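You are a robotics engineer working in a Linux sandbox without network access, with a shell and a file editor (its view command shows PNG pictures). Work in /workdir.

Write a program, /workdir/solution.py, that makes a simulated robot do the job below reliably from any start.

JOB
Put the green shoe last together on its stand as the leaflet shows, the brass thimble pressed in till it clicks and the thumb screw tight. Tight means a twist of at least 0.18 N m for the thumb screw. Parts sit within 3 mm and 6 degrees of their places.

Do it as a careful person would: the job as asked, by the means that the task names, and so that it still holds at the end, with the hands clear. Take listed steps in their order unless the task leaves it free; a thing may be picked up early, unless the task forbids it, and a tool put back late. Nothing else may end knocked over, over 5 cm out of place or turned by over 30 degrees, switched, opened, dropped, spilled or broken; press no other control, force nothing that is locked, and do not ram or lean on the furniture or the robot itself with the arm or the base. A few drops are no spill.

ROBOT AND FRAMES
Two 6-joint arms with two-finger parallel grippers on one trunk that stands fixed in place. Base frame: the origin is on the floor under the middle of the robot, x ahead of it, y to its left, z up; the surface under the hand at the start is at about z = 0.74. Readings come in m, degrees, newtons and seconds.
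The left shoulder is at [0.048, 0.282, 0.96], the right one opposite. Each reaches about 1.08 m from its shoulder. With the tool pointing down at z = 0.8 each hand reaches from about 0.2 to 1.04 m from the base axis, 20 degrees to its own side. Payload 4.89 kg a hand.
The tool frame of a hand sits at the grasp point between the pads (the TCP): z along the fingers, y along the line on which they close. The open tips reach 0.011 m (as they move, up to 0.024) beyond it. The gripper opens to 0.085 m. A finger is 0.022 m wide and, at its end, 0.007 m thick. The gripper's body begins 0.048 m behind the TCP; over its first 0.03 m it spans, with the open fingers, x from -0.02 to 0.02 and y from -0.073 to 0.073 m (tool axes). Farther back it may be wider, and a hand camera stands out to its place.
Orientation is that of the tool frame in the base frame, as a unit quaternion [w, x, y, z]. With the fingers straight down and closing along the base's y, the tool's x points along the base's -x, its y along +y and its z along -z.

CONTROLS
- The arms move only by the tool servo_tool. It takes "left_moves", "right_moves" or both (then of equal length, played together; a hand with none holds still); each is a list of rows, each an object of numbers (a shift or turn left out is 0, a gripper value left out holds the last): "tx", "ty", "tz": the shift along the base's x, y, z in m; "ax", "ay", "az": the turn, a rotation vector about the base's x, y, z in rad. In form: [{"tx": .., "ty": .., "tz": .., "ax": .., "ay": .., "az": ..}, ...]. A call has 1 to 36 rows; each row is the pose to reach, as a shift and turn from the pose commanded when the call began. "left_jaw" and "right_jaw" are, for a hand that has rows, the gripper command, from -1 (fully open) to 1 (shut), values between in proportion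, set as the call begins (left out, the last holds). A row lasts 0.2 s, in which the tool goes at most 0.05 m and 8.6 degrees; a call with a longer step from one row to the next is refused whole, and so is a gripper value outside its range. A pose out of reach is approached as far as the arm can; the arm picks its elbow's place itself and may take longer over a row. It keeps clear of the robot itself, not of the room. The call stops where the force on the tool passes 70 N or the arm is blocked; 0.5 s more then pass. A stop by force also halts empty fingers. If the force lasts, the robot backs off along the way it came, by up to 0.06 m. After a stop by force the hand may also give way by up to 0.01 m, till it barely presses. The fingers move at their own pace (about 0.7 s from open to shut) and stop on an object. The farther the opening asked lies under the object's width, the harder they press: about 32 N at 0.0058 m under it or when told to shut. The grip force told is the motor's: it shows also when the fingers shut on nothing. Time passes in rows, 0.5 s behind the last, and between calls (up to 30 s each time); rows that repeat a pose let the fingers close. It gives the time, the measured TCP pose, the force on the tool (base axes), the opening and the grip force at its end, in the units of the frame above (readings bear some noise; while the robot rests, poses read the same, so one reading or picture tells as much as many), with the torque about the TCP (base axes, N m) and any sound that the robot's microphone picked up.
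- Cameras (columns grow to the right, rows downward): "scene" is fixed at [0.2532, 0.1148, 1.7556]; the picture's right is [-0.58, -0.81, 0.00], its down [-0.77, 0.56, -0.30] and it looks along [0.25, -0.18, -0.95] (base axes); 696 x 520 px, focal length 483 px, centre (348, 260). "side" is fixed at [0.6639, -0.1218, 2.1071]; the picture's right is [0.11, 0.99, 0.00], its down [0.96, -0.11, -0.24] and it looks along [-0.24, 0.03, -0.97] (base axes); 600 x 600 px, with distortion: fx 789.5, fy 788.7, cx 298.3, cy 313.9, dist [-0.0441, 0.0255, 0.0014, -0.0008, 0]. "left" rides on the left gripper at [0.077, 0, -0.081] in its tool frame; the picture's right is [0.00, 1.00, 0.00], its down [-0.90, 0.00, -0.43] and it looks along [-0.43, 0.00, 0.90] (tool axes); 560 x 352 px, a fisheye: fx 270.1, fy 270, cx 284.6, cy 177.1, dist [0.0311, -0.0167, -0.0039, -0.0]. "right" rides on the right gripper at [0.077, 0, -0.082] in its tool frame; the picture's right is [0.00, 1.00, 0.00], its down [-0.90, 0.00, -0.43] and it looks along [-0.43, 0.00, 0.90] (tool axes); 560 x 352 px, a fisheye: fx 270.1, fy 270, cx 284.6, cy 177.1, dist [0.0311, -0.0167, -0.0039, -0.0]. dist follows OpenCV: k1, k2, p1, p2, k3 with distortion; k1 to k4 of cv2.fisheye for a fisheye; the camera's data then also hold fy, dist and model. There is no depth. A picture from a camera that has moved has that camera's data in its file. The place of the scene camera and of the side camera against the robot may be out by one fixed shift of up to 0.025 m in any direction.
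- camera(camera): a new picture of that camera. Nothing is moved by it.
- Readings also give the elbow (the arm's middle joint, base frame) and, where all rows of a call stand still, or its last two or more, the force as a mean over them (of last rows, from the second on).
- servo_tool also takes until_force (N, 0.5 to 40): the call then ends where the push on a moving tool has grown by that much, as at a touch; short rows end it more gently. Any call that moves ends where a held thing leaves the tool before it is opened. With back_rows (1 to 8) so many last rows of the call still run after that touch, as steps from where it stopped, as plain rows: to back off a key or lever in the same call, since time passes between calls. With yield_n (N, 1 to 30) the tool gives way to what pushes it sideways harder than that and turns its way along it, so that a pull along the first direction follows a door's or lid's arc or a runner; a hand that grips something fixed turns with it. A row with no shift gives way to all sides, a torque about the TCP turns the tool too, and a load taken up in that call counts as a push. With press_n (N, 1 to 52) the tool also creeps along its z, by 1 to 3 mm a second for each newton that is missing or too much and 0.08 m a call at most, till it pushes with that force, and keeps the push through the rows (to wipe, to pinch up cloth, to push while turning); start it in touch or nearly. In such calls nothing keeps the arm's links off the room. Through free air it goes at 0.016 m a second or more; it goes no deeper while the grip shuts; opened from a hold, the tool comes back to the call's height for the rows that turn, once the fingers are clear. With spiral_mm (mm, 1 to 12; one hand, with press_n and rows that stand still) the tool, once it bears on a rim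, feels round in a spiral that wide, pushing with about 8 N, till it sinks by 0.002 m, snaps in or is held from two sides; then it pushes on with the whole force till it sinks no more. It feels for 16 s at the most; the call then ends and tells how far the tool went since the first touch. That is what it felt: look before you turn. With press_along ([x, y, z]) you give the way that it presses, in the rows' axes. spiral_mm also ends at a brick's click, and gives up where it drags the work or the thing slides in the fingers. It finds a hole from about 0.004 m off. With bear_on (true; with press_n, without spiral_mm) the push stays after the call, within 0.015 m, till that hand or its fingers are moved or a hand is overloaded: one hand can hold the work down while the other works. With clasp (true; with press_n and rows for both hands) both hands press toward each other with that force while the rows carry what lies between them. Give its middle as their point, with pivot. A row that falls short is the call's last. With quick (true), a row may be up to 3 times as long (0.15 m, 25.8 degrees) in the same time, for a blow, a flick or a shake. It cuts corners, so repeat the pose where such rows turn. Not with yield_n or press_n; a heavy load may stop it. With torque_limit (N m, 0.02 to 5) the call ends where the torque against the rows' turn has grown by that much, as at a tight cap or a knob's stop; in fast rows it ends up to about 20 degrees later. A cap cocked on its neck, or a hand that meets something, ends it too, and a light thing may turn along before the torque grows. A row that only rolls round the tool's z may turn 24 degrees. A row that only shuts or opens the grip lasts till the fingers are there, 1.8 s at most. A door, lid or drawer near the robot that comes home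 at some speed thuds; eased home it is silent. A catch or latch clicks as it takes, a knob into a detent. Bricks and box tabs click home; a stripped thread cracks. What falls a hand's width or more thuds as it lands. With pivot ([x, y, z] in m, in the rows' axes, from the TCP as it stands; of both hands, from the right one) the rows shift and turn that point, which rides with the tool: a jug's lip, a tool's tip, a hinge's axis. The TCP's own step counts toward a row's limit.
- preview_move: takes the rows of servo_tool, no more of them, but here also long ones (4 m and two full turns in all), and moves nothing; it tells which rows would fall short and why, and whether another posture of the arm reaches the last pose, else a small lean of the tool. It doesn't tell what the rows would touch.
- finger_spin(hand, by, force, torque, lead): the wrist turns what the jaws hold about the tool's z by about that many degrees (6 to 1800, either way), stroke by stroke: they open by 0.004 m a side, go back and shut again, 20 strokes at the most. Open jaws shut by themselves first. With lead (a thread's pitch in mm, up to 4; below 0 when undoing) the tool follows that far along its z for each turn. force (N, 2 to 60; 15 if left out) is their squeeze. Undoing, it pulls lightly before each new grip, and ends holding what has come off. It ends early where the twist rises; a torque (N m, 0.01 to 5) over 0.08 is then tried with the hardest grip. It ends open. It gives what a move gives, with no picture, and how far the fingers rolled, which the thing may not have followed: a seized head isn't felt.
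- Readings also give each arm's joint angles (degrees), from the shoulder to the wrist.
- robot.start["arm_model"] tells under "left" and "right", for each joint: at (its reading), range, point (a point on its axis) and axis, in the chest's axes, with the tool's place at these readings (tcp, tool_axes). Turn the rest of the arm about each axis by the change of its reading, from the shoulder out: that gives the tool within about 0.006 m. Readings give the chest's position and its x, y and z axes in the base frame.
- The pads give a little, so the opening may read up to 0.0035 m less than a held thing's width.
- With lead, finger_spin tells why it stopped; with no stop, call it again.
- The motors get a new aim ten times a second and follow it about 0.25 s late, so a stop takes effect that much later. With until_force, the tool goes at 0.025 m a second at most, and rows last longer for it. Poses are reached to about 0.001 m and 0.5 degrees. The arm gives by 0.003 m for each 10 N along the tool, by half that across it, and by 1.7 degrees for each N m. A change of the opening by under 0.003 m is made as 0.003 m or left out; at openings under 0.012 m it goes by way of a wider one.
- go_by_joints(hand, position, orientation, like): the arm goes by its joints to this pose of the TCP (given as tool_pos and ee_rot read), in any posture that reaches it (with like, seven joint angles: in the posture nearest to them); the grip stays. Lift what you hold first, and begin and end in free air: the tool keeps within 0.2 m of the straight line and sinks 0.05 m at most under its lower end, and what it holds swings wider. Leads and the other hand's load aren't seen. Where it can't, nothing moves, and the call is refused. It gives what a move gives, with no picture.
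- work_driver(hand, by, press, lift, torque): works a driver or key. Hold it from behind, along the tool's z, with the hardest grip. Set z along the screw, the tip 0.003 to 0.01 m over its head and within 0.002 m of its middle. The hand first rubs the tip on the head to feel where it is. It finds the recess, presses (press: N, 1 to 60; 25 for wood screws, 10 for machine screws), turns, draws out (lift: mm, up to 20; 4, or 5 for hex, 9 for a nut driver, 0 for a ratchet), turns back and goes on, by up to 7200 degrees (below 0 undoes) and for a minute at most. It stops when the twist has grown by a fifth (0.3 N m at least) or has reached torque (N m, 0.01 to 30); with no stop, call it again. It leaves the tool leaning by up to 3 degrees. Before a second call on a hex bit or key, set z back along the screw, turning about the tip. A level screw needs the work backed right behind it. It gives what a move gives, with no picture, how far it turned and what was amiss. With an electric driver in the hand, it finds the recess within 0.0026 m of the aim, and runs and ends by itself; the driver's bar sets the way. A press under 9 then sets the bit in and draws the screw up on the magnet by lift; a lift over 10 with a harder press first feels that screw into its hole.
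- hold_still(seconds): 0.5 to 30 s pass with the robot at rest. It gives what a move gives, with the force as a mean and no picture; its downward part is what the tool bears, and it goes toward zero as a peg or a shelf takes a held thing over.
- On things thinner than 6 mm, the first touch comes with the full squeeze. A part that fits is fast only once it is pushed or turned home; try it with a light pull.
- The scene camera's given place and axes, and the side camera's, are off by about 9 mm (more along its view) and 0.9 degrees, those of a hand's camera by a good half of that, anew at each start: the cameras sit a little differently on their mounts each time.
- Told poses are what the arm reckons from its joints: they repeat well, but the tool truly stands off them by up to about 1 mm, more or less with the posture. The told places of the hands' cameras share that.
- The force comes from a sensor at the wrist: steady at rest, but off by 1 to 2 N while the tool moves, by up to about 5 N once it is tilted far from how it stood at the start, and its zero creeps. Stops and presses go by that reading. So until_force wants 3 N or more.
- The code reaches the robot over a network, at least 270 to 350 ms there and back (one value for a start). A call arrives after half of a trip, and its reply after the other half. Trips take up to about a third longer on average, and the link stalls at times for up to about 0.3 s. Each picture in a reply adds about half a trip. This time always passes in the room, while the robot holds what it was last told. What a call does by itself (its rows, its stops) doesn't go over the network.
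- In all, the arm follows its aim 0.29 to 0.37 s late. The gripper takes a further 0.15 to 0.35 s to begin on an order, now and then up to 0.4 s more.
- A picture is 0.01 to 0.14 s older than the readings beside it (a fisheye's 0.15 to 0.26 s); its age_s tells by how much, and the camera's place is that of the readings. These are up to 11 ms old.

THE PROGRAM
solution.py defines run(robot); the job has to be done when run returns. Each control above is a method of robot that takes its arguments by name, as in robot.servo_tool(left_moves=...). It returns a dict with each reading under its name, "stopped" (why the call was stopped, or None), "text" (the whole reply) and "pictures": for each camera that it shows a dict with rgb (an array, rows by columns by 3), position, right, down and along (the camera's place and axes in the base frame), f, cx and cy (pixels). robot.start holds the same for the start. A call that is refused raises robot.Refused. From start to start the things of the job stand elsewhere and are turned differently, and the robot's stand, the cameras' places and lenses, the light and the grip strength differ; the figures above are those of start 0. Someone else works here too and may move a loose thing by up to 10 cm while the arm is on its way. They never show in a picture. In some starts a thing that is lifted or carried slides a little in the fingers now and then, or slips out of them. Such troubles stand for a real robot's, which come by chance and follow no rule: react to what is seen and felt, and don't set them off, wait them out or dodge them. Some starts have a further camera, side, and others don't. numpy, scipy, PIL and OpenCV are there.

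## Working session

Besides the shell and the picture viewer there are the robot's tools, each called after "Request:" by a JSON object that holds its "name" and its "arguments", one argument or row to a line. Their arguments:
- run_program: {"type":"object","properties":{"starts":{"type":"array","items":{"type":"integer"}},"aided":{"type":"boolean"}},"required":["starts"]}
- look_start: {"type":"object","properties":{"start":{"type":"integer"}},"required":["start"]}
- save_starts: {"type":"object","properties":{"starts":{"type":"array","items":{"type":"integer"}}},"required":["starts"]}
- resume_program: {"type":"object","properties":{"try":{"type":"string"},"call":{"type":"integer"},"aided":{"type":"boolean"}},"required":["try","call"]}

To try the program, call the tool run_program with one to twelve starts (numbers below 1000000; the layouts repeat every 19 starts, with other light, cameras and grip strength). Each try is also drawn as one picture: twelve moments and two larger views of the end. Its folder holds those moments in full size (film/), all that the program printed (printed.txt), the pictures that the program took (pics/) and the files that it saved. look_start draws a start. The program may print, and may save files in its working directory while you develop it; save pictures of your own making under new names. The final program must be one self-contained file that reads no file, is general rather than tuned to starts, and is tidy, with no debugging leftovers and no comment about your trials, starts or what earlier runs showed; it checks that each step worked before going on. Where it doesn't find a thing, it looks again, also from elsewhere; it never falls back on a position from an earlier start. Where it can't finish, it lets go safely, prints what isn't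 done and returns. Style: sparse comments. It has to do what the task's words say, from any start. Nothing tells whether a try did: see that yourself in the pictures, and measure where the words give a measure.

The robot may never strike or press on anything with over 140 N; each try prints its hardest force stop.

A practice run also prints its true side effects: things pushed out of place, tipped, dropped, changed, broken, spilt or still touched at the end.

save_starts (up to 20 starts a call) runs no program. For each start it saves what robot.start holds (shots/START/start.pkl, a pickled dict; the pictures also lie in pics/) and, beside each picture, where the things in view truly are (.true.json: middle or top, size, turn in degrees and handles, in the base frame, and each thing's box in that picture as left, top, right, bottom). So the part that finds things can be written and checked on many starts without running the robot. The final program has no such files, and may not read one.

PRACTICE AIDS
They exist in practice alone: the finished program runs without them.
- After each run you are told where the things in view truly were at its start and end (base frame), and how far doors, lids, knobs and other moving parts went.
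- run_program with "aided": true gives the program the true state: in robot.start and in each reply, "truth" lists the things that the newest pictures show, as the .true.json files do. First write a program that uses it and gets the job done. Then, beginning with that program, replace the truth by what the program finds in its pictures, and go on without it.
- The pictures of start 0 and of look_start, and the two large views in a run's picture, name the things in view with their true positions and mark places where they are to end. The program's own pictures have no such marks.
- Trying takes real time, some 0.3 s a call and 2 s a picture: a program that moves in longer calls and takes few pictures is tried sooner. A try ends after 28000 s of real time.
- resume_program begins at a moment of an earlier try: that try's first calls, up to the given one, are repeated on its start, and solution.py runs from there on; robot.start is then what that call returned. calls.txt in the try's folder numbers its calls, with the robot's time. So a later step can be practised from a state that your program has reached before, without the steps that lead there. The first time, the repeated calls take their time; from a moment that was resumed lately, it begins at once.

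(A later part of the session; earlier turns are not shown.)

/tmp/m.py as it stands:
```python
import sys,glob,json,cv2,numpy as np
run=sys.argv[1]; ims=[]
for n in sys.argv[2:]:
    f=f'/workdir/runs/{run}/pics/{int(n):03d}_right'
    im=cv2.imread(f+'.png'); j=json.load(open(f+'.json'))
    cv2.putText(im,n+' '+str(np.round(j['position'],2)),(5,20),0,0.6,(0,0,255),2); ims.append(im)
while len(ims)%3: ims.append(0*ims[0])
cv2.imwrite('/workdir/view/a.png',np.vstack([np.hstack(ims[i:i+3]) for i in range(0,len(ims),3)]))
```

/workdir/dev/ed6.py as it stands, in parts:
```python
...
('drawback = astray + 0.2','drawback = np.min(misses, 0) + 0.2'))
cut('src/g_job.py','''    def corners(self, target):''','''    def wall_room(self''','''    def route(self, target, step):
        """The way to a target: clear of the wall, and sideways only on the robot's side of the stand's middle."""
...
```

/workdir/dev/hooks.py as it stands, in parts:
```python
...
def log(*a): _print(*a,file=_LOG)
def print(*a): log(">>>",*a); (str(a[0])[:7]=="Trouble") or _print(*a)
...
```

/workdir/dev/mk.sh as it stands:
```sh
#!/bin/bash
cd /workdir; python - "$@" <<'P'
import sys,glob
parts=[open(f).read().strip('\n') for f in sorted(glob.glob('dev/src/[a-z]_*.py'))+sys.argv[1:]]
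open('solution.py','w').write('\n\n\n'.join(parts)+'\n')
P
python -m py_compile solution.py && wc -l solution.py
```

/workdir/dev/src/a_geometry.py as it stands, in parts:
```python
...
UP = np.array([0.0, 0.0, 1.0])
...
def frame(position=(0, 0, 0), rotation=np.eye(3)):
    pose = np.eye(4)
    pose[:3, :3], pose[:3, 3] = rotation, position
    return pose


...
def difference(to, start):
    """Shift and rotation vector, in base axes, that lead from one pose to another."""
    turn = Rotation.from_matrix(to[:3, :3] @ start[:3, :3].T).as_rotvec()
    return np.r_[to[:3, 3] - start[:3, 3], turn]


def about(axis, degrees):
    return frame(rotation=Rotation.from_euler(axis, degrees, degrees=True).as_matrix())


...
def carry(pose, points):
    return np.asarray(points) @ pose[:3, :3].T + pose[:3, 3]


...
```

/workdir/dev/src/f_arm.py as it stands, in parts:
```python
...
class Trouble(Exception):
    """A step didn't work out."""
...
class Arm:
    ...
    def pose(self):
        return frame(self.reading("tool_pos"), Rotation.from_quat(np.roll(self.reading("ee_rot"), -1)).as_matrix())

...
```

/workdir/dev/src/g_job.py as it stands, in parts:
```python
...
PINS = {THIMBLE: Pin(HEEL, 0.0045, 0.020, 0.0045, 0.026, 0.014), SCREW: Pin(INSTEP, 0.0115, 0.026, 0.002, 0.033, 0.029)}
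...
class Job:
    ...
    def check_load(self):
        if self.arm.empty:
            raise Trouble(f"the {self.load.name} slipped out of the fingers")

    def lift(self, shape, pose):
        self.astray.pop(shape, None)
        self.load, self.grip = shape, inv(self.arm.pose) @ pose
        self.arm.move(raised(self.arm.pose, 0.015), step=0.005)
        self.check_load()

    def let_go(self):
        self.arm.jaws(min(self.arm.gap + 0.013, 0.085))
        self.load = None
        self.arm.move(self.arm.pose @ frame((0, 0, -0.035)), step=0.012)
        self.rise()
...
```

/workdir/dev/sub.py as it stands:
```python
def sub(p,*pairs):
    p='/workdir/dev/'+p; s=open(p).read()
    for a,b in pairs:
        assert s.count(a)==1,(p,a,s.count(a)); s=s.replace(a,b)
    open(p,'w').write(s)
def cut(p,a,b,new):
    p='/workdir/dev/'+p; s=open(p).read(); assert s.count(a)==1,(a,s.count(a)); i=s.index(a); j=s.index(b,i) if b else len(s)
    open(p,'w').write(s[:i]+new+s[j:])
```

View /workdir/view/a.png

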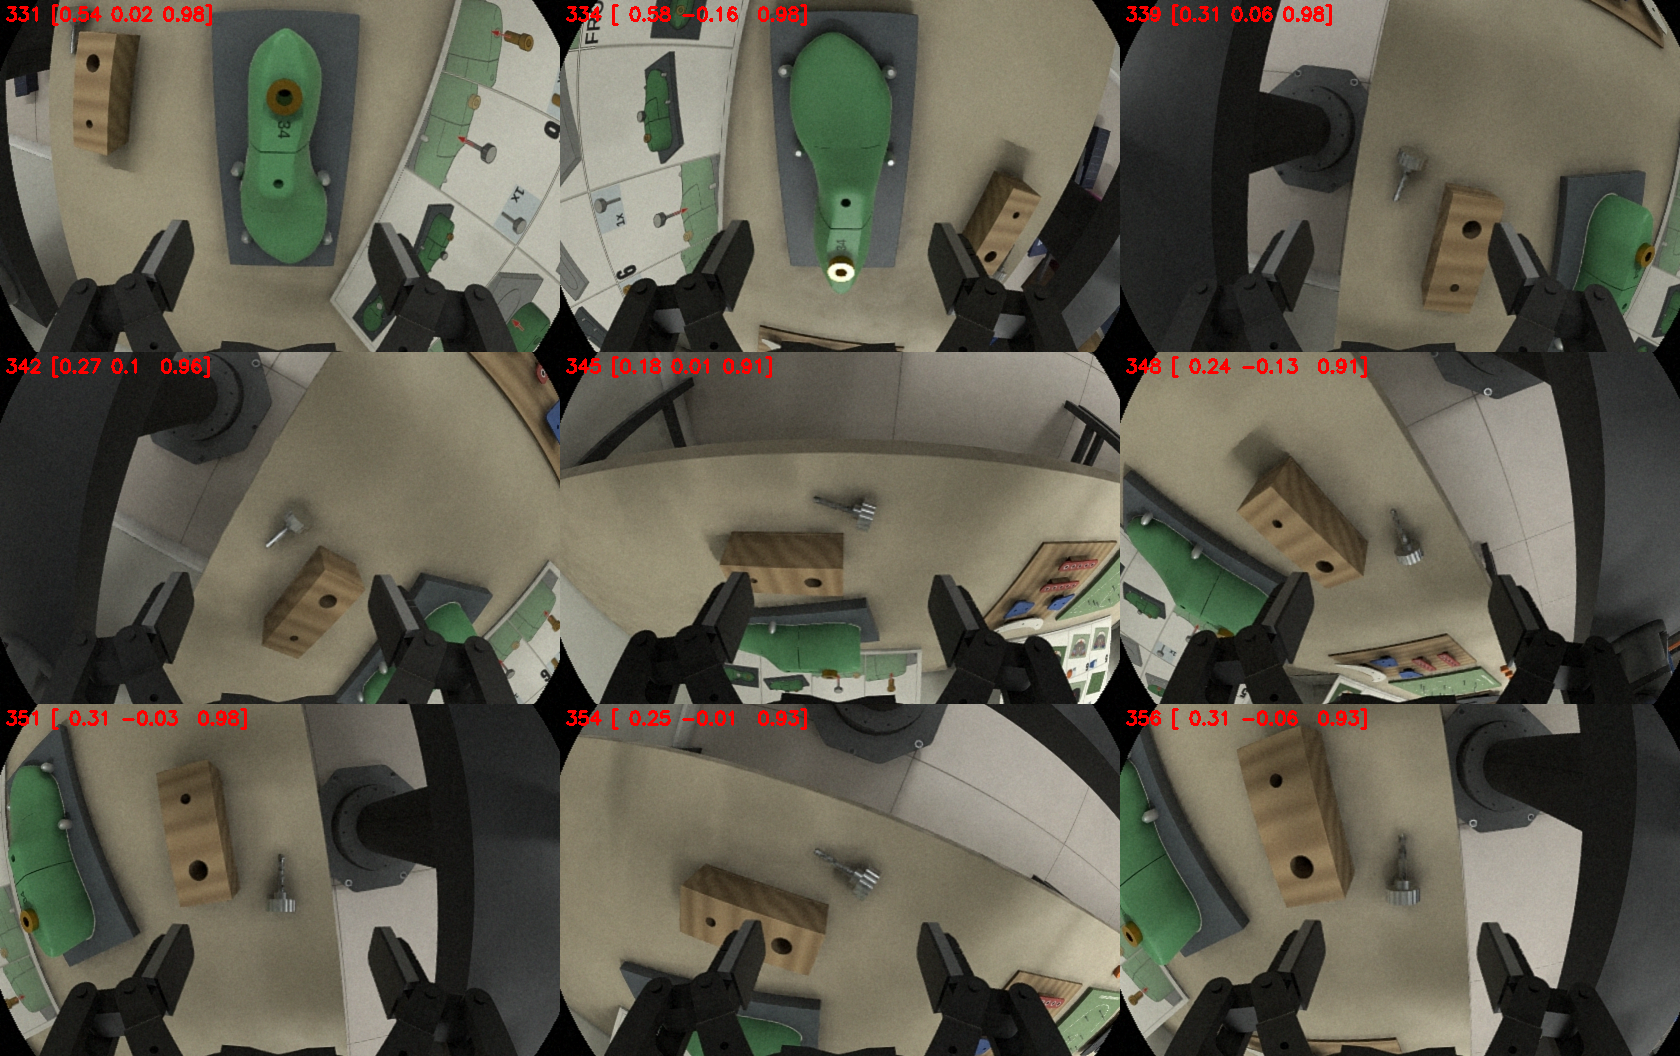

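```bash
cd /workdir; sed -n 48,186p runs/042_start138/calls.txt | awk '{printf "%s:%s:%s ", $1,$2,substr($4,1,3)}'; echo; cat runs/042_start138/printed.txt;  python /tmp/m.py 042_start138 99 105 108 140 144 175 181 185 189 195 198 200
```

```text
48:87.7:ser 49:88.0:cam 50:88.9:pre 51:90.7:ser 52:96.3:ser 53:98.9:ser 54:99.3:cam 55:101.8:ser 56:103.6:ser 57:104.0:cam 58:109.5:ser 59:112.2:ser 60:112.5:cam 61:115.5:ser 62:117.1:ser 63:118.7:ser 64:120.4:ser 65:123.9:ser 66:124.3:cam 67:127.5:ser 68:129.5:ser 69:131.3:ser 70:133.2:ser 71:133.6:cam 72:138.9:ser 73:142.1:ser 74:142.5:cam 75:145.0:pre 76:150.7:ser 77:151.1:cam 78:151.9:pre 79:153.5:ser 80:157.6:ser 81:160.3:ser 82:160.6:cam 83:163.2:ser 84:165.1:ser 85:165.4:cam 86:168.3:ser 87:171.6:ser 88:173.3:ser 89:177.8:ser 90:180.3:ser 91:180.7:cam 92:183.3:ser 93:183.6:cam 94:186.2:ser 95:186.6:cam 96:189.5:ser 97:189.9:cam 98:192.7:ser 99:193.1:cam 100:195.9:ser 101:196.3:cam 102:199.3:ser 103:199.7:cam 104:204.3:ser 105:204.7:cam 106:209.9:ser 107:213.2:ser 108:213.7:cam 109:218.7:pre 110:223.5:ser 111:227.0:ser 112:227.4:cam 113:227.9:pre 114:231.4:ser 115:231.7:cam 116:232.3:pre 117:236.4:ser 118:236.7:cam 119:237.3:pre 120:241.1:ser 121:241.6:cam 122:242.2:pre 123:245.6:ser 124:246.0:cam 125:251.8:pre 126:256.3:ser 127:256.6:cam 128:257.5:pre 129:259.2:ser 130:263.2:ser 131:265.9:ser 132:266.3:cam 133:269.4:ser 134:271.3:ser 135:271.6:cam 136:276.2:ser 137:276.6:cam 138:278.6:ser 139:280.3:ser 140:281.9:ser 141:283.6:ser 142:288.9:ser 143:289.2:cam 144:292.1:ser 145:294.1:ser 146:295.8:ser 147:300.4:ser 148:300.8:cam 149:305.9:ser 150:309.1:ser 151:309.4:cam 152:312.9:pre 153:318.1:ser 154:320.8:ser 155:321.1:cam 156:321.9:pre 157:323.6:ser 158:329.0:ser 159:331.9:ser 160:332.2:cam 161:334.7:ser 162:336.4:ser 163:336.7:cam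 164:341.9:ser 165:342.3:cam 166:345.3:ser 167:346.9:ser 168:348.6:ser 169:350.2:ser 170:353.4:ser 171:353.8:cam 172:356.7:ser 173:358.8:ser 174:360.4:ser 175:362.1:ser 176:362.5:cam 177:367.6:ser 178:370.9:ser 179:371.2:cam 180:376.9:ser 181:379.6:ser 182:379.9:cam 183:382.9:ser 184:383.3:cam 185:386.4:ser 186:386.7:cam 
Trouble: the hand was stopped: stopped in row 8 (right hand): the held thing left the tool; the commanded pose is now the measured one
Trouble: the hand bears on something
The last is put together.
```

View /workdir/view/a.png

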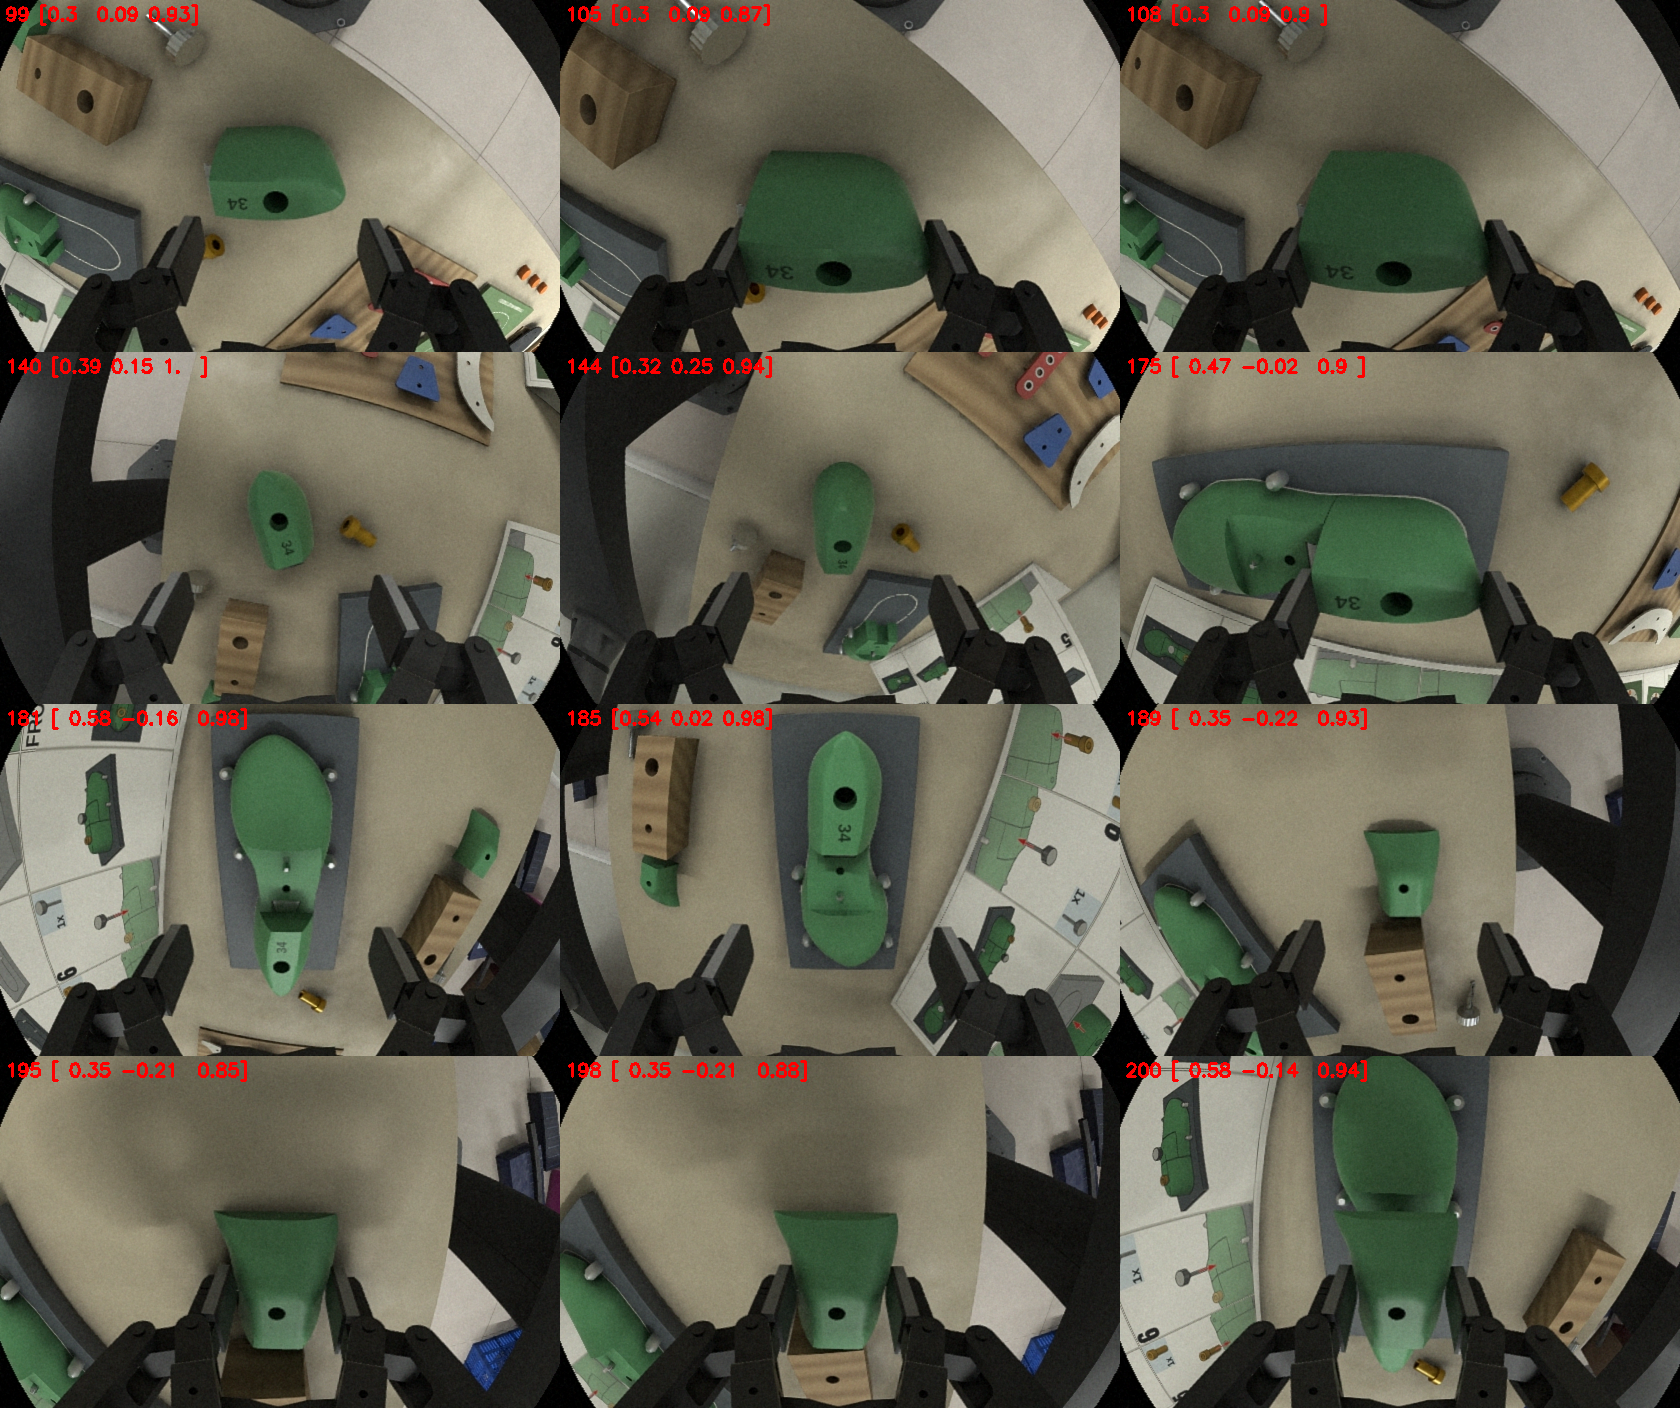

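```bash
cd /workdir; cat > solution.py <<'P'
def run(robot):
    s = robot.start
    print([l for l in s["text"].split("\n") if not l.startswith(("left", "chest"))])
P
```

```text
(no output)
```

Request:
{"name": "resume_program", "arguments": {
  "try": "042_start138",
  "call": 222
}}

```text
start 138: the program ran to its end; ended at 470 s after 0 calls; force stops 0; side effects: last thimble is still touched; picture: runs/044_start138/film.png
truly, at the start (base frame, m): last stand middle [0.563, -0.067, 0.757], turned -166.0 degrees; last forepart middle [0.508, -0.307, 0.762], turned 33.0 degrees; last heel middle [0.37, 0.127, 0.77], turned -147.0 degrees; instep block middle [0.366, -0.143, 0.753], turned 171.0 degrees; last thimble middle [0.476, 0.113, 0.749], turned -112.0 degrees; thumb screw middle [0.32, 0.014, 0.749], turned -167.0 degrees; leaflet middle [0.774, -0.042, 0.873], turned -89.0 degrees; side panel middle [0.507, 0.286, 0.757], turned -90.0 degrees; toe cap middle [0.582, 0.33, 0.757], turned -90.0 degrees; side panel middle [0.507, 0.374, 0.757], turned 90.0 degrees; eyestay middle [0.45, 0.33, 0.757], turned 0.0 degrees; overlay board middle [0.495, 0.33, 0.748], turned -90.0 degrees; eyestay middle [0.4, 0.33, 0.757], turned 0.0 degrees; parts block middle [0.38, -0.04, 0.761], turned -90.0 degrees; stitching pallet middle [0.49, 0.57, 0.752], turned -90.0 degrees; leaflet middle [0.784, 0.57, 0.873], turned -90.0 degrees
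truly, at the end (base frame, m): last stand middle [0.563, -0.067, 0.757], turned -166.0 degrees; last forepart middle [0.575, -0.106, 0.78], turned -165.0 degrees; last heel middle [0.547, -0.005, 0.788], turned -166.0 degrees; instep block middle [0.561, -0.067, 0.804], turned -166.0 degrees; last thimble middle [0.435, 0.111, 0.75], turned 154.0 degrees; thumb screw middle [0.32, 0.014, 0.749], turned -167.0 degrees; side panel middle [0.507, 0.286, 0.757], turned -90.0 degrees; parts block middle [0.38, -0.04, 0.761], turned -90.0 degrees; eyestay middle [0.45, 0.33, 0.757], turned 0.0 degrees; eyestay middle [0.4, 0.33, 0.757], turned 0.0 degrees; overlay board middle [0.495, 0.33, 0.748], turned -90.0 degrees; toe cap middle [0.582, 0.33, 0.757], turned -90.0 degrees; side panel middle [0.507, 0.374, 0.757], turned 90.0 degrees; clamp button middle [0.33, 0.51, 0.746], turned -90.0 degrees; stitching pallet middle [0.49, 0.57, 0.752], turned -90.0 degrees; leaflet middle [0.774, -0.042, 0.873], turned -89.0 degrees
['clock: 470.0', 'right_tool_pos: [0.4434, 0.1268, 0.7854]', 'right_ee_rot: [-0.292, -0.479, 0.809, -0.175]', 'right_ft_force: [2.2, 1.1, 6.5]', 'right_mean force: [1.93, 0.61, 4.13]', 'right_moment: [-0.19, 0.31, -0.12]', 'right_finger_gap: 0.0', 'right_gripper_force: 15.5', 'right_joint angles: [46.8, 59.7, 0.0, 51.2, 72.1, 99.4, -11.1]', 'right_elbow: [0.306, -0.1479, 1.174]', "right joints allow a turn about the tool's z of: [180.0, -160.0]"]
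```

Request:
{"name": "resume_program", "arguments": {
  "try": "042_start138",
  "call": 223
}}

```text
start 138: the program ran to its end; ended at 472 s after 0 calls; force stops 0; side effects: last thimble is still touched; picture: runs/045_start138/film.png
truly, at the start (base frame, m): last stand middle [0.563, -0.067, 0.757], turned -166.0 degrees; last forepart middle [0.508, -0.307, 0.762], turned 33.0 degrees; last heel middle [0.37, 0.127, 0.77], turned -147.0 degrees; instep block middle [0.366, -0.143, 0.753], turned 171.0 degrees; last thimble middle [0.476, 0.113, 0.749], turned -112.0 degrees; thumb screw middle [0.32, 0.014, 0.749], turned -167.0 degrees; leaflet middle [0.774, -0.042, 0.873], turned -89.0 degrees; side panel middle [0.507, 0.286, 0.757], turned -90.0 degrees; toe cap middle [0.582, 0.33, 0.757], turned -90.0 degrees; side panel middle [0.507, 0.374, 0.757], turned 90.0 degrees; eyestay middle [0.45, 0.33, 0.757], turned 0.0 degrees; overlay board middle [0.495, 0.33, 0.748], turned -90.0 degrees; eyestay middle [0.4, 0.33, 0.757], turned 0.0 degrees; parts block middle [0.38, -0.04, 0.761], turned -90.0 degrees; stitching pallet middle [0.49, 0.57, 0.752], turned -90.0 degrees; leaflet middle [0.784, 0.57, 0.873], turned -90.0 degrees
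truly, at the end (base frame, m): last stand middle [0.563, -0.067, 0.757], turned -166.0 degrees; last forepart middle [0.575, -0.106, 0.78], turned -165.0 degrees; last heel middle [0.547, -0.005, 0.788], turned -166.0 degrees; instep block middle [0.561, -0.067, 0.804], turned -166.0 degrees; last thimble middle [0.435, 0.111, 0.75], turned 154.0 degrees; thumb screw middle [0.32, 0.014, 0.749], turned -167.0 degrees; side panel middle [0.507, 0.286, 0.757], turned -90.0 degrees; parts block middle [0.38, -0.04, 0.761], turned -90.0 degrees; eyestay middle [0.45, 0.33, 0.757], turned 0.0 degrees; eyestay middle [0.4, 0.33, 0.757], turned 0.0 degrees; overlay board middle [0.495, 0.33, 0.748], turned -90.0 degrees; toe cap middle [0.582, 0.33, 0.757], turned -90.0 degrees; side panel middle [0.507, 0.374, 0.757], turned 90.0 degrees; clamp button middle [0.33, 0.51, 0.746], turned -90.0 degrees; stitching pallet middle [0.49, 0.57, 0.752], turned -90.0 degrees; leaflet middle [0.774, -0.042, 0.873], turned -89.0 degrees
['clock: 471.7', 'right_tool_pos: [0.4432, 0.1273, 0.7852]', 'right_ee_rot: [-0.292, -0.479, 0.809, -0.175]', 'right_ft_force: [1.8, 1.4, 15.0]', 'right_mean force: [1.76, 1.49, 14.3]', 'right_moment: [-0.24, 0.35, -0.12]', 'right_finger_gap: 0.0', 'right_gripper_force: 15.5', 'right_joint angles: [46.9, 59.8, 0.0, 51.1, 72.0, 99.4, -11.1]', 'right_elbow: [0.306, -0.1469, 1.174]', "right joints allow a turn about the tool's z of: [180.0, -160.0]"]
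```

```bash
cd /workdir; cat > solution.py <<'P'
import pickle
def run(robot):
    s = robot.start
    print([l for l in s["text"].split("\n") if not l.startswith(("left", "chest", "right_j", "right_el", "right j"))])
    r = robot.camera(camera="right")
    print([t for t in r.get("truth", []) if "screw" in t["name"] or "instep" in t["name"]])
P
```

```text
(no output)
```

Request:
{"name": "resume_program", "arguments": {
  "try": "042_start137",
  "call": 215,
  "aided": true
}}

```text
start 137: the program ran to its end; ended at 480 s after 1 calls; force stops 0; side effects: last screw is still touched; picture: runs/046_start137/film.png
truly, at the start (base frame, m): last stand middle [0.501, -0.04, 0.757], turned 179.0 degrees; last forepart middle [0.467, -0.363, 0.762], turned 99.0 degrees; last heel middle [0.382, 0.1, 0.77], turned -13.0 degrees; instep block middle [0.598, 0.178, 0.753], turned 163.0 degrees; last thimble middle [0.629, 0.023, 0.749], turned -22.0 degrees; thumb screw middle [0.294, 0.115, 0.749], turned -146.0 degrees; leaflet middle [0.783, 0.57, 0.873], turned -90.0 degrees; toe cap middle [0.582, 0.33, 0.757], turned -90.0 degrees; side panel middle [0.507, 0.374, 0.757], turned 90.0 degrees; side panel middle [0.507, 0.286, 0.757], turned -90.0 degrees; overlay board middle [0.495, 0.33, 0.748], turned -90.0 degrees; eyestay middle [0.45, 0.33, 0.757], turned 0.0 degrees; leaflet middle [0.784, -0.04, 0.873], turned -90.0 degrees; stitching pallet middle [0.49, 0.57, 0.752], turned -90.0 degrees; eyestay middle [0.4, 0.33, 0.757], turned 0.0 degrees
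truly, at the end (base frame, m): last stand middle [0.501, -0.04, 0.757], turned 179.0 degrees; last forepart middle [0.502, -0.078, 0.78], turned 178.0 degrees; last heel middle [0.502, 0.028, 0.788], turned -180.0 degrees; instep block middle [0.5, -0.035, 0.804], turned -180.0 degrees; last thimble middle [0.502, 0.031, 0.81], turned 88.0 degrees; thumb screw middle [0.494, -0.029, 0.843], turned 135.0 degrees; parts block middle [0.38, -0.04, 0.761], turned -90.0 degrees; leaflet middle [0.784, -0.04, 0.873], turned -90.0 degrees; clamp button middle [0.33, 0.51, 0.746], turned -90.0 degrees; stitching pallet middle [0.49, 0.57, 0.752], turned -90.0 degrees; side panel middle [0.507, 0.286, 0.757], turned -90.0 degrees; side panel middle [0.507, 0.374, 0.757], turned 90.0 degrees; eyestay middle [0.4, 0.33, 0.757], turned 0.0 degrees; eyestay middle [0.45, 0.33, 0.757], turned 0.0 degrees; overlay board middle [0.495, 0.33, 0.748], turned -90.0 degrees; toe cap middle [0.582, 0.33, 0.757], turned -90.0 degrees
['clock: 479.6', 'right_tool_pos: [0.4866, -0.0291, 0.8797]', 'right_ee_rot: [0.306, -0.001, 0.952, -0.001]', 'right_ft_force: [-1.0, -1.5, -0.6]', 'right_mean force: [-0.92, -1.52, -0.64]', 'right_moment: [0.13, -0.17, 0.18]', 'right_finger_gap: 0.0252', 'right_gripper_force: 30.8']
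[{'name': 'instep block', 'centre': [0.5, -0.035, 0.804], 'size': [0.056, 0.057, 0.027], 'yaw': -180.0, 'tilt': 0, 'foot_top_z': [0.791, 0.818]}, {'name': 'thumb screw', 'centre': [0.494, -0.029, 0.843], 'size': [0.026, 0.026, 0.05], 'yaw': 135.0, 'tilt': 14, 'foot_top_z': [0.814, 0.872]}]
```

Request:
{"name": "resume_program", "arguments": {
  "try": "042_start137",
  "call": 219,
  "aided": true
}}

```text
start 137: the program ran to its end; ended at 493 s after 1 calls; force stops 0; side effects: last screw is still touched; picture: runs/047_start137/film.png
truly, at the start (base frame, m): last stand middle [0.501, -0.04, 0.757], turned 179.0 degrees; last forepart middle [0.467, -0.363, 0.762], turned 99.0 degrees; last heel middle [0.382, 0.1, 0.77], turned -13.0 degrees; instep block middle [0.598, 0.178, 0.753], turned 163.0 degrees; last thimble middle [0.629, 0.023, 0.749], turned -22.0 degrees; thumb screw middle [0.294, 0.115, 0.749], turned -146.0 degrees; leaflet middle [0.783, 0.57, 0.873], turned -90.0 degrees; toe cap middle [0.582, 0.33, 0.757], turned -90.0 degrees; side panel middle [0.507, 0.374, 0.757], turned 90.0 degrees; side panel middle [0.507, 0.286, 0.757], turned -90.0 degrees; overlay board middle [0.495, 0.33, 0.748], turned -90.0 degrees; eyestay middle [0.45, 0.33, 0.757], turned 0.0 degrees; leaflet middle [0.784, -0.04, 0.873], turned -90.0 degrees; stitching pallet middle [0.49, 0.57, 0.752], turned -90.0 degrees; eyestay middle [0.4, 0.33, 0.757], turned 0.0 degrees
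truly, at the end (base frame, m): last stand middle [0.501, -0.04, 0.757], turned 179.0 degrees; last forepart middle [0.502, -0.078, 0.78], turned 178.0 degrees; last heel middle [0.502, 0.028, 0.788], turned 180.0 degrees; instep block middle [0.501, -0.036, 0.804], turned 176.0 degrees; last thimble middle [0.502, 0.031, 0.81], turned 88.0 degrees; thumb screw middle [0.482, -0.028, 0.814], turned 129.0 degrees; parts block middle [0.38, -0.04, 0.761], turned -90.0 degrees; leaflet middle [0.784, -0.04, 0.873], turned -90.0 degrees; clamp button middle [0.33, 0.51, 0.746], turned -90.0 degrees; side panel middle [0.507, 0.286, 0.757], turned -90.0 degrees; stitching pallet middle [0.49, 0.57, 0.752], turned -90.0 degrees; side panel middle [0.507, 0.374, 0.757], turned 90.0 degrees; eyestay middle [0.45, 0.33, 0.757], turned 0.0 degrees; overlay board middle [0.495, 0.33, 0.748], turned -90.0 degrees; eyestay middle [0.4, 0.33, 0.757], turned 0.0 degrees; toe cap middle [0.582, 0.33, 0.757], turned -90.0 degrees
['clock: 491.9', 'right_tool_pos: [0.4817, -0.0283, 0.8466]', 'right_ee_rot: [0.304, 0.001, 0.953, 0.003]', 'right_ft_force: [-1.0, -1.7, 1.2]', 'right_mean force: [-3.26, -1.48, 2.94]', 'right_moment: [0.15, -0.17, 0.18]', 'right_finger_gap: 0.0252', 'right_gripper_force: 30.8', 'the right tool went since the first touch: [-0.0024, 0.0005, -0.0072]', 'stopped in row 6 (right hand): it sank and bears again, or is held from two sides; the commanded pose is now the measured one']
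[{'name': 'instep block', 'centre': [0.501, -0.036, 0.804], 'size': [0.056, 0.057, 0.027], 'yaw': 176.0, 'tilt': 0, 'foot_top_z': [0.791, 0.818]}, {'name': 'thumb screw', 'centre': [0.482, -0.028, 0.814], 'size': [0.026, 0.026, 0.05], 'yaw': 129.0, 'tilt': 37, 'foot_top_z': [0.783, 0.845]}]
```

```bash
cd /workdir; ls runs/046_start137/pics | tail -4; ls runs/047_start137/pics | tail -4; python - <<'P'
import glob,cv2,numpy as np
ims=[cv2.resize(cv2.imread(sorted(glob.glob(f'/workdir/runs/{r}/pics/*right.png'))[-1])[100:352,140:420],None,fx=2.5,fy=2.5,interpolation=cv2.INTER_CUBIC) for r in ('046_start137','047_start137')]
cv2.imwrite('/workdir/view/a.png',np.hstack(ims))
P
```

```text
257_right.json
257_right.png
262_right.json
262_right.png
```

View /workdir/view/a.png

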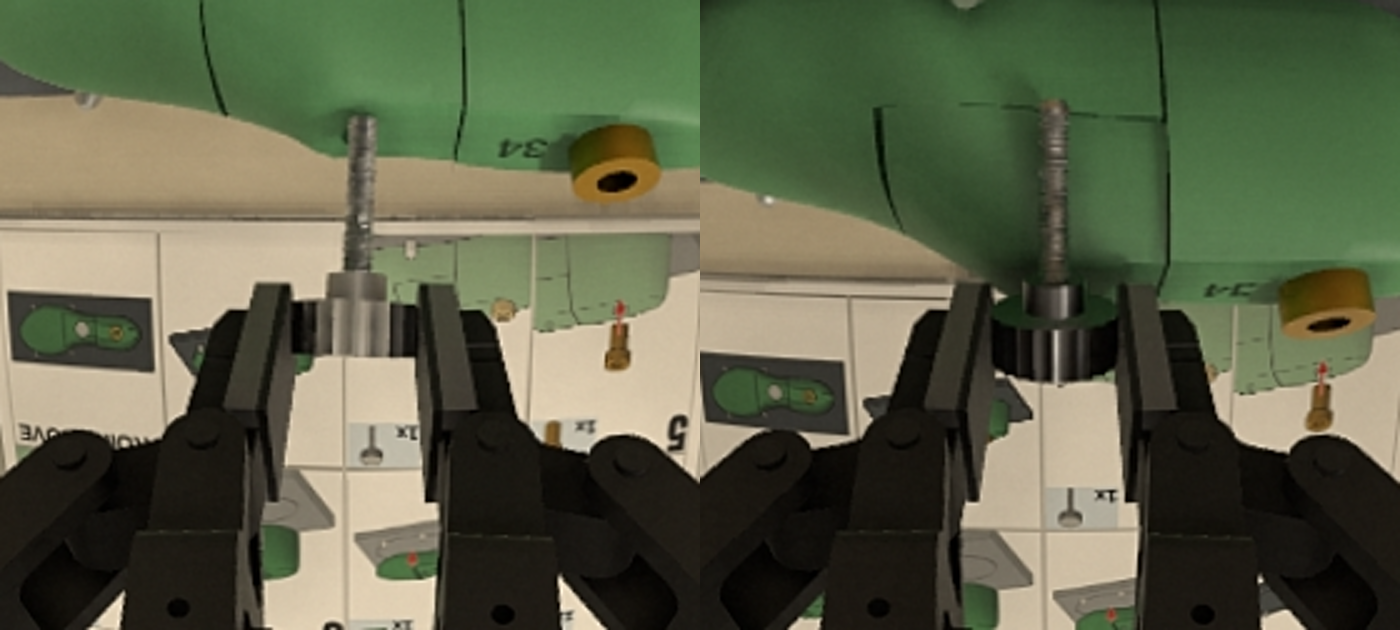

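```bash
cd /workdir/dev; cp -r src src_old7; cat > /tmp/e.py <<'P'
from sub import sub
sub('src/g_job.py',('''        self.check_load()
        if self.arm.pose[2, 3] > entry[2, 3] - 0.006:
            raise Trouble(f"the {shape.name} didn't find its hole")
''','''        self.check_load()
        # A pin that has swung between the pads sinks too, beside the hole, and pushes the hand aside.
        went = difference(self.arm.pose, entry)
        if went[2] > -0.006 or norm(went[:2]) > 0.0035:
            raise Trouble(f"the {shape.name} didn't find its hole")
'''))
P
PYTHONPATH=. python /tmp/e.py; cat > r13.py <<'P'
_take_pin=Job.take_pin; _SW={}
def take_pin(self,shape,pose,hand):
    _take_pin(self,shape,pose,hand)
    k=_SW[shape]=_SW.get(shape,0)+1
    s=int(abs(self.stand[0,3])*1e4)%2*2-1
    if k<=2:
        a=s*(12 if k==1 else -20); c=frame(carry(self.grip,PINS[shape].head*UP))
        self.grip=c@about('y',a)@inv(c)@self.grip; log('  FAKE swing',shape.name,a)
Job.take_pin=take_pin
P
cd ..; dev/mk.sh dev/hooks.py dev/r13.py
```

```text
1730 solution.py
```

Request:
{"name": "run_program", "arguments": {
  "starts": [133,136,140],
  "aided": true
}}

```text
start 133: the program ran to its end; ended at 1462 s after 635 calls; force stops 0; side effects: none; picture: runs/048_start133/film.png
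truly, at the start (base frame, m): last stand middle [0.543, -0.076, 0.757], turned 170.0 degrees; last forepart middle [0.394, -0.321, 0.762], turned 54.0 degrees; last heel middle [0.381, 0.085, 0.77], turned 62.0 degrees; instep block middle [0.343, 0.189, 0.753], turned -136.0 degrees; last thimble middle [0.33, -0.127, 0.749], turned -171.0 degrees; thumb screw middle [0.482, 0.125, 0.749], turned -180.0 degrees; side panel middle [0.507, 0.286, 0.757], turned -90.0 degrees; toe cap middle [0.582, 0.33, 0.757], turned -90.0 degrees; overlay board middle [0.495, 0.33, 0.748], turned -90.0 degrees; side panel middle [0.507, 0.374, 0.757], turned 90.0 degrees; eyestay middle [0.45, 0.33, 0.757], turned 0.0 degrees; leaflet middle [0.763, -0.048, 0.873], turned -93.0 degrees; eyestay middle [0.4, 0.33, 0.757], turned 0.0 degrees; parts block middle [0.38, -0.04, 0.761], turned -90.0 degrees
truly, at the end (base frame, m): last stand middle [0.544, -0.076, 0.757], turned 170.0 degrees; last forepart middle [0.538, -0.113, 0.78], turned 169.0 degrees; last heel middle [0.554, -0.008, 0.788], turned 172.0 degrees; instep block middle [0.543, -0.071, 0.804], turned 169.0 degrees; last thimble middle [0.558, 0.005, 0.826], turned 31.0 degrees; thumb screw middle [0.482, 0.125, 0.749], turned -180.0 degrees; clamp button middle [0.33, 0.51, 0.746], turned -90.0 degrees; stitching pallet middle [0.49, 0.57, 0.752], turned -90.0 degrees; parts block middle [0.38, -0.04, 0.761], turned -90.0 degrees; side panel middle [0.507, 0.374, 0.757], turned 90.0 degrees; eyestay middle [0.4, 0.33, 0.757], turned 0.0 degrees; eyestay middle [0.45, 0.33, 0.757], turned 0.0 degrees; overlay board middle [0.495, 0.33, 0.748], turned -90.0 degrees; toe cap middle [0.582, 0.33, 0.757], turned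 -90.0 degrees; mesh vamp middle [0.49, 0.82, 0.759], turned -90.0 degrees; side panel middle [0.507, 0.286, 0.757], turned -90.0 degrees
Not done: thimble pressed in, thumb screw tight, last centred on the stand

start 136: the program ran to its end; ended at 2762 s after 1320 calls; force stops 0; side effects: none; picture: runs/048_start136/film.png
truly, at the start (base frame, m): last stand middle [0.565, -0.12, 0.757], turned -179.0 degrees; last forepart middle [0.633, -0.389, 0.762], turned 65.0 degrees; last heel middle [0.436, -0.007, 0.77], turned -32.0 degrees; instep block middle [0.666, 0.087, 0.753], turned -115.0 degrees; last thimble middle [0.475, -0.084, 0.749], turned -17.0 degrees; thumb screw middle [0.677, 0.006, 0.749], turned -18.0 degrees; side panel middle [0.557, 0.186, 0.757], turned -90.0 degrees; eyestay middle [0.5, 0.23, 0.757], turned 0.0 degrees; overlay board middle [0.545, 0.23, 0.748], turned -90.0 degrees; eyestay middle [0.45, 0.23, 0.757], turned 0.0 degrees; side panel middle [0.557, 0.274, 0.757], turned 90.0 degrees; toe cap middle [0.632, 0.23, 0.757], turned -90.0 degrees; leaflet middle [0.834, -0.14, 0.873], turned -90.0 degrees; clamp button middle [0.38, 0.41, 0.746], turned -90.0 degrees; parts block middle [0.43, -0.14, 0.761], turned -90.0 degrees; stitching pallet middle [0.54, 0.47, 0.752], turned -90.0 degrees
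truly, at the end (base frame, m): last stand middle [0.565, -0.12, 0.757], turned -179.0 degrees; last forepart middle [0.567, -0.162, 0.78], turned -177.0 degrees; last heel middle [0.558, -0.057, 0.788], turned -176.0 degrees; instep block middle [0.56, -0.12, 0.804], turned -175.0 degrees; last thimble middle [0.558, -0.054, 0.81], turned 154.0 degrees; thumb screw middle [0.725, -0.317, 0.749], turned -20.0 degrees; parts block middle [0.43, -0.14, 0.761], turned -90.0 degrees; clamp button middle [0.38, 0.41, 0.746], turned -90.0 degrees; stitching pallet middle [0.54, 0.47, 0.752], turned -90.0 degrees; mesh vamp middle [0.54, 0.72, 0.759], turned -90.0 degrees; vamp rest middle [0.535, 0.72, 0.748], turned -90.0 degrees; side panel middle [0.556, 0.274, 0.757], turned 90.0 degrees; eyestay middle [0.449, 0.23, 0.757], turned 0.0 degrees
Not done: thumb screw tight, last centred on the stand

start 140: the program ran to its end; ended at 1327 s after 503 calls; force stops 0; side effects: none; picture: runs/048_start140/film.png
truly, at the start (base frame, m): last stand middle [0.505, -0.006, 0.757], turned -170.0 degrees; last forepart middle [0.472, -0.299, 0.762], turned 131.0 degrees; last heel middle [0.299, 0.167, 0.77], turned 152.0 degrees; instep block middle [0.515, 0.191, 0.753], turned 73.0 degrees; last thimble middle [0.328, 0.017, 0.749], turned 2.0 degrees; thumb screw middle [0.274, -0.196, 0.749], turned 166.0 degrees; toe cap middle [0.532, 0.33, 0.757], turned -90.0 degrees; leaflet middle [0.734, 0.57, 0.873], turned -90.0 degrees; side panel middle [0.457, 0.374, 0.757], turned 90.0 degrees; side panel middle [0.457, 0.286, 0.757], turned -90.0 degrees; overlay board middle [0.445, 0.33, 0.748], turned -90.0 degrees; leaflet middle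 [0.713, -0.015, 0.873], turned -86.0 degrees; eyestay middle [0.4, 0.33, 0.757], turned 0.0 degrees; stitching pallet middle [0.44, 0.57, 0.752], turned -90.0 degrees; eyestay middle [0.35, 0.33, 0.757], turned 0.0 degrees; parts block middle [0.3, -0.03, 0.761], turned -73.0 degrees
truly, at the end (base frame, m): last stand middle [0.505, -0.006, 0.757], turned -170.0 degrees; last forepart middle [0.514, -0.046, 0.78], turned -170.0 degrees; last heel middle [0.494, 0.057, 0.788], turned -171.0 degrees; instep block middle [0.503, -0.006, 0.804], turned -169.0 degrees; last thimble middle [0.494, 0.061, 0.81], turned -68.0 degrees; thumb screw middle [0.501, 0.0, 0.809], turned 21.0 degrees; stitching pallet middle [0.44, 0.57, 0.752], turned -90.0 degrees; clamp button middle [0.28, 0.51, 0.746], turned -90.0 degrees; side panel middle [0.457, 0.374, 0.757], turned 90.0 degrees; parts block middle [0.3, -0.03, 0.761], turned -73.0 degrees; eyestay middle [0.4, 0.33, 0.757], turned 0.0 degrees; eyestay middle [0.35, 0.33, 0.757], turned 0.0 degrees; overlay board middle [0.445, 0.33, 0.748], turned -90.0 degrees; toe cap middle [0.532, 0.33, 0.757], turned -90.0 degrees; leaflet middle [0.734, 0.57, 0.873], turned -90.0 degrees; side panel middle [0.457, 0.286, 0.757], turned -90.0 degrees
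The last is put together.
```

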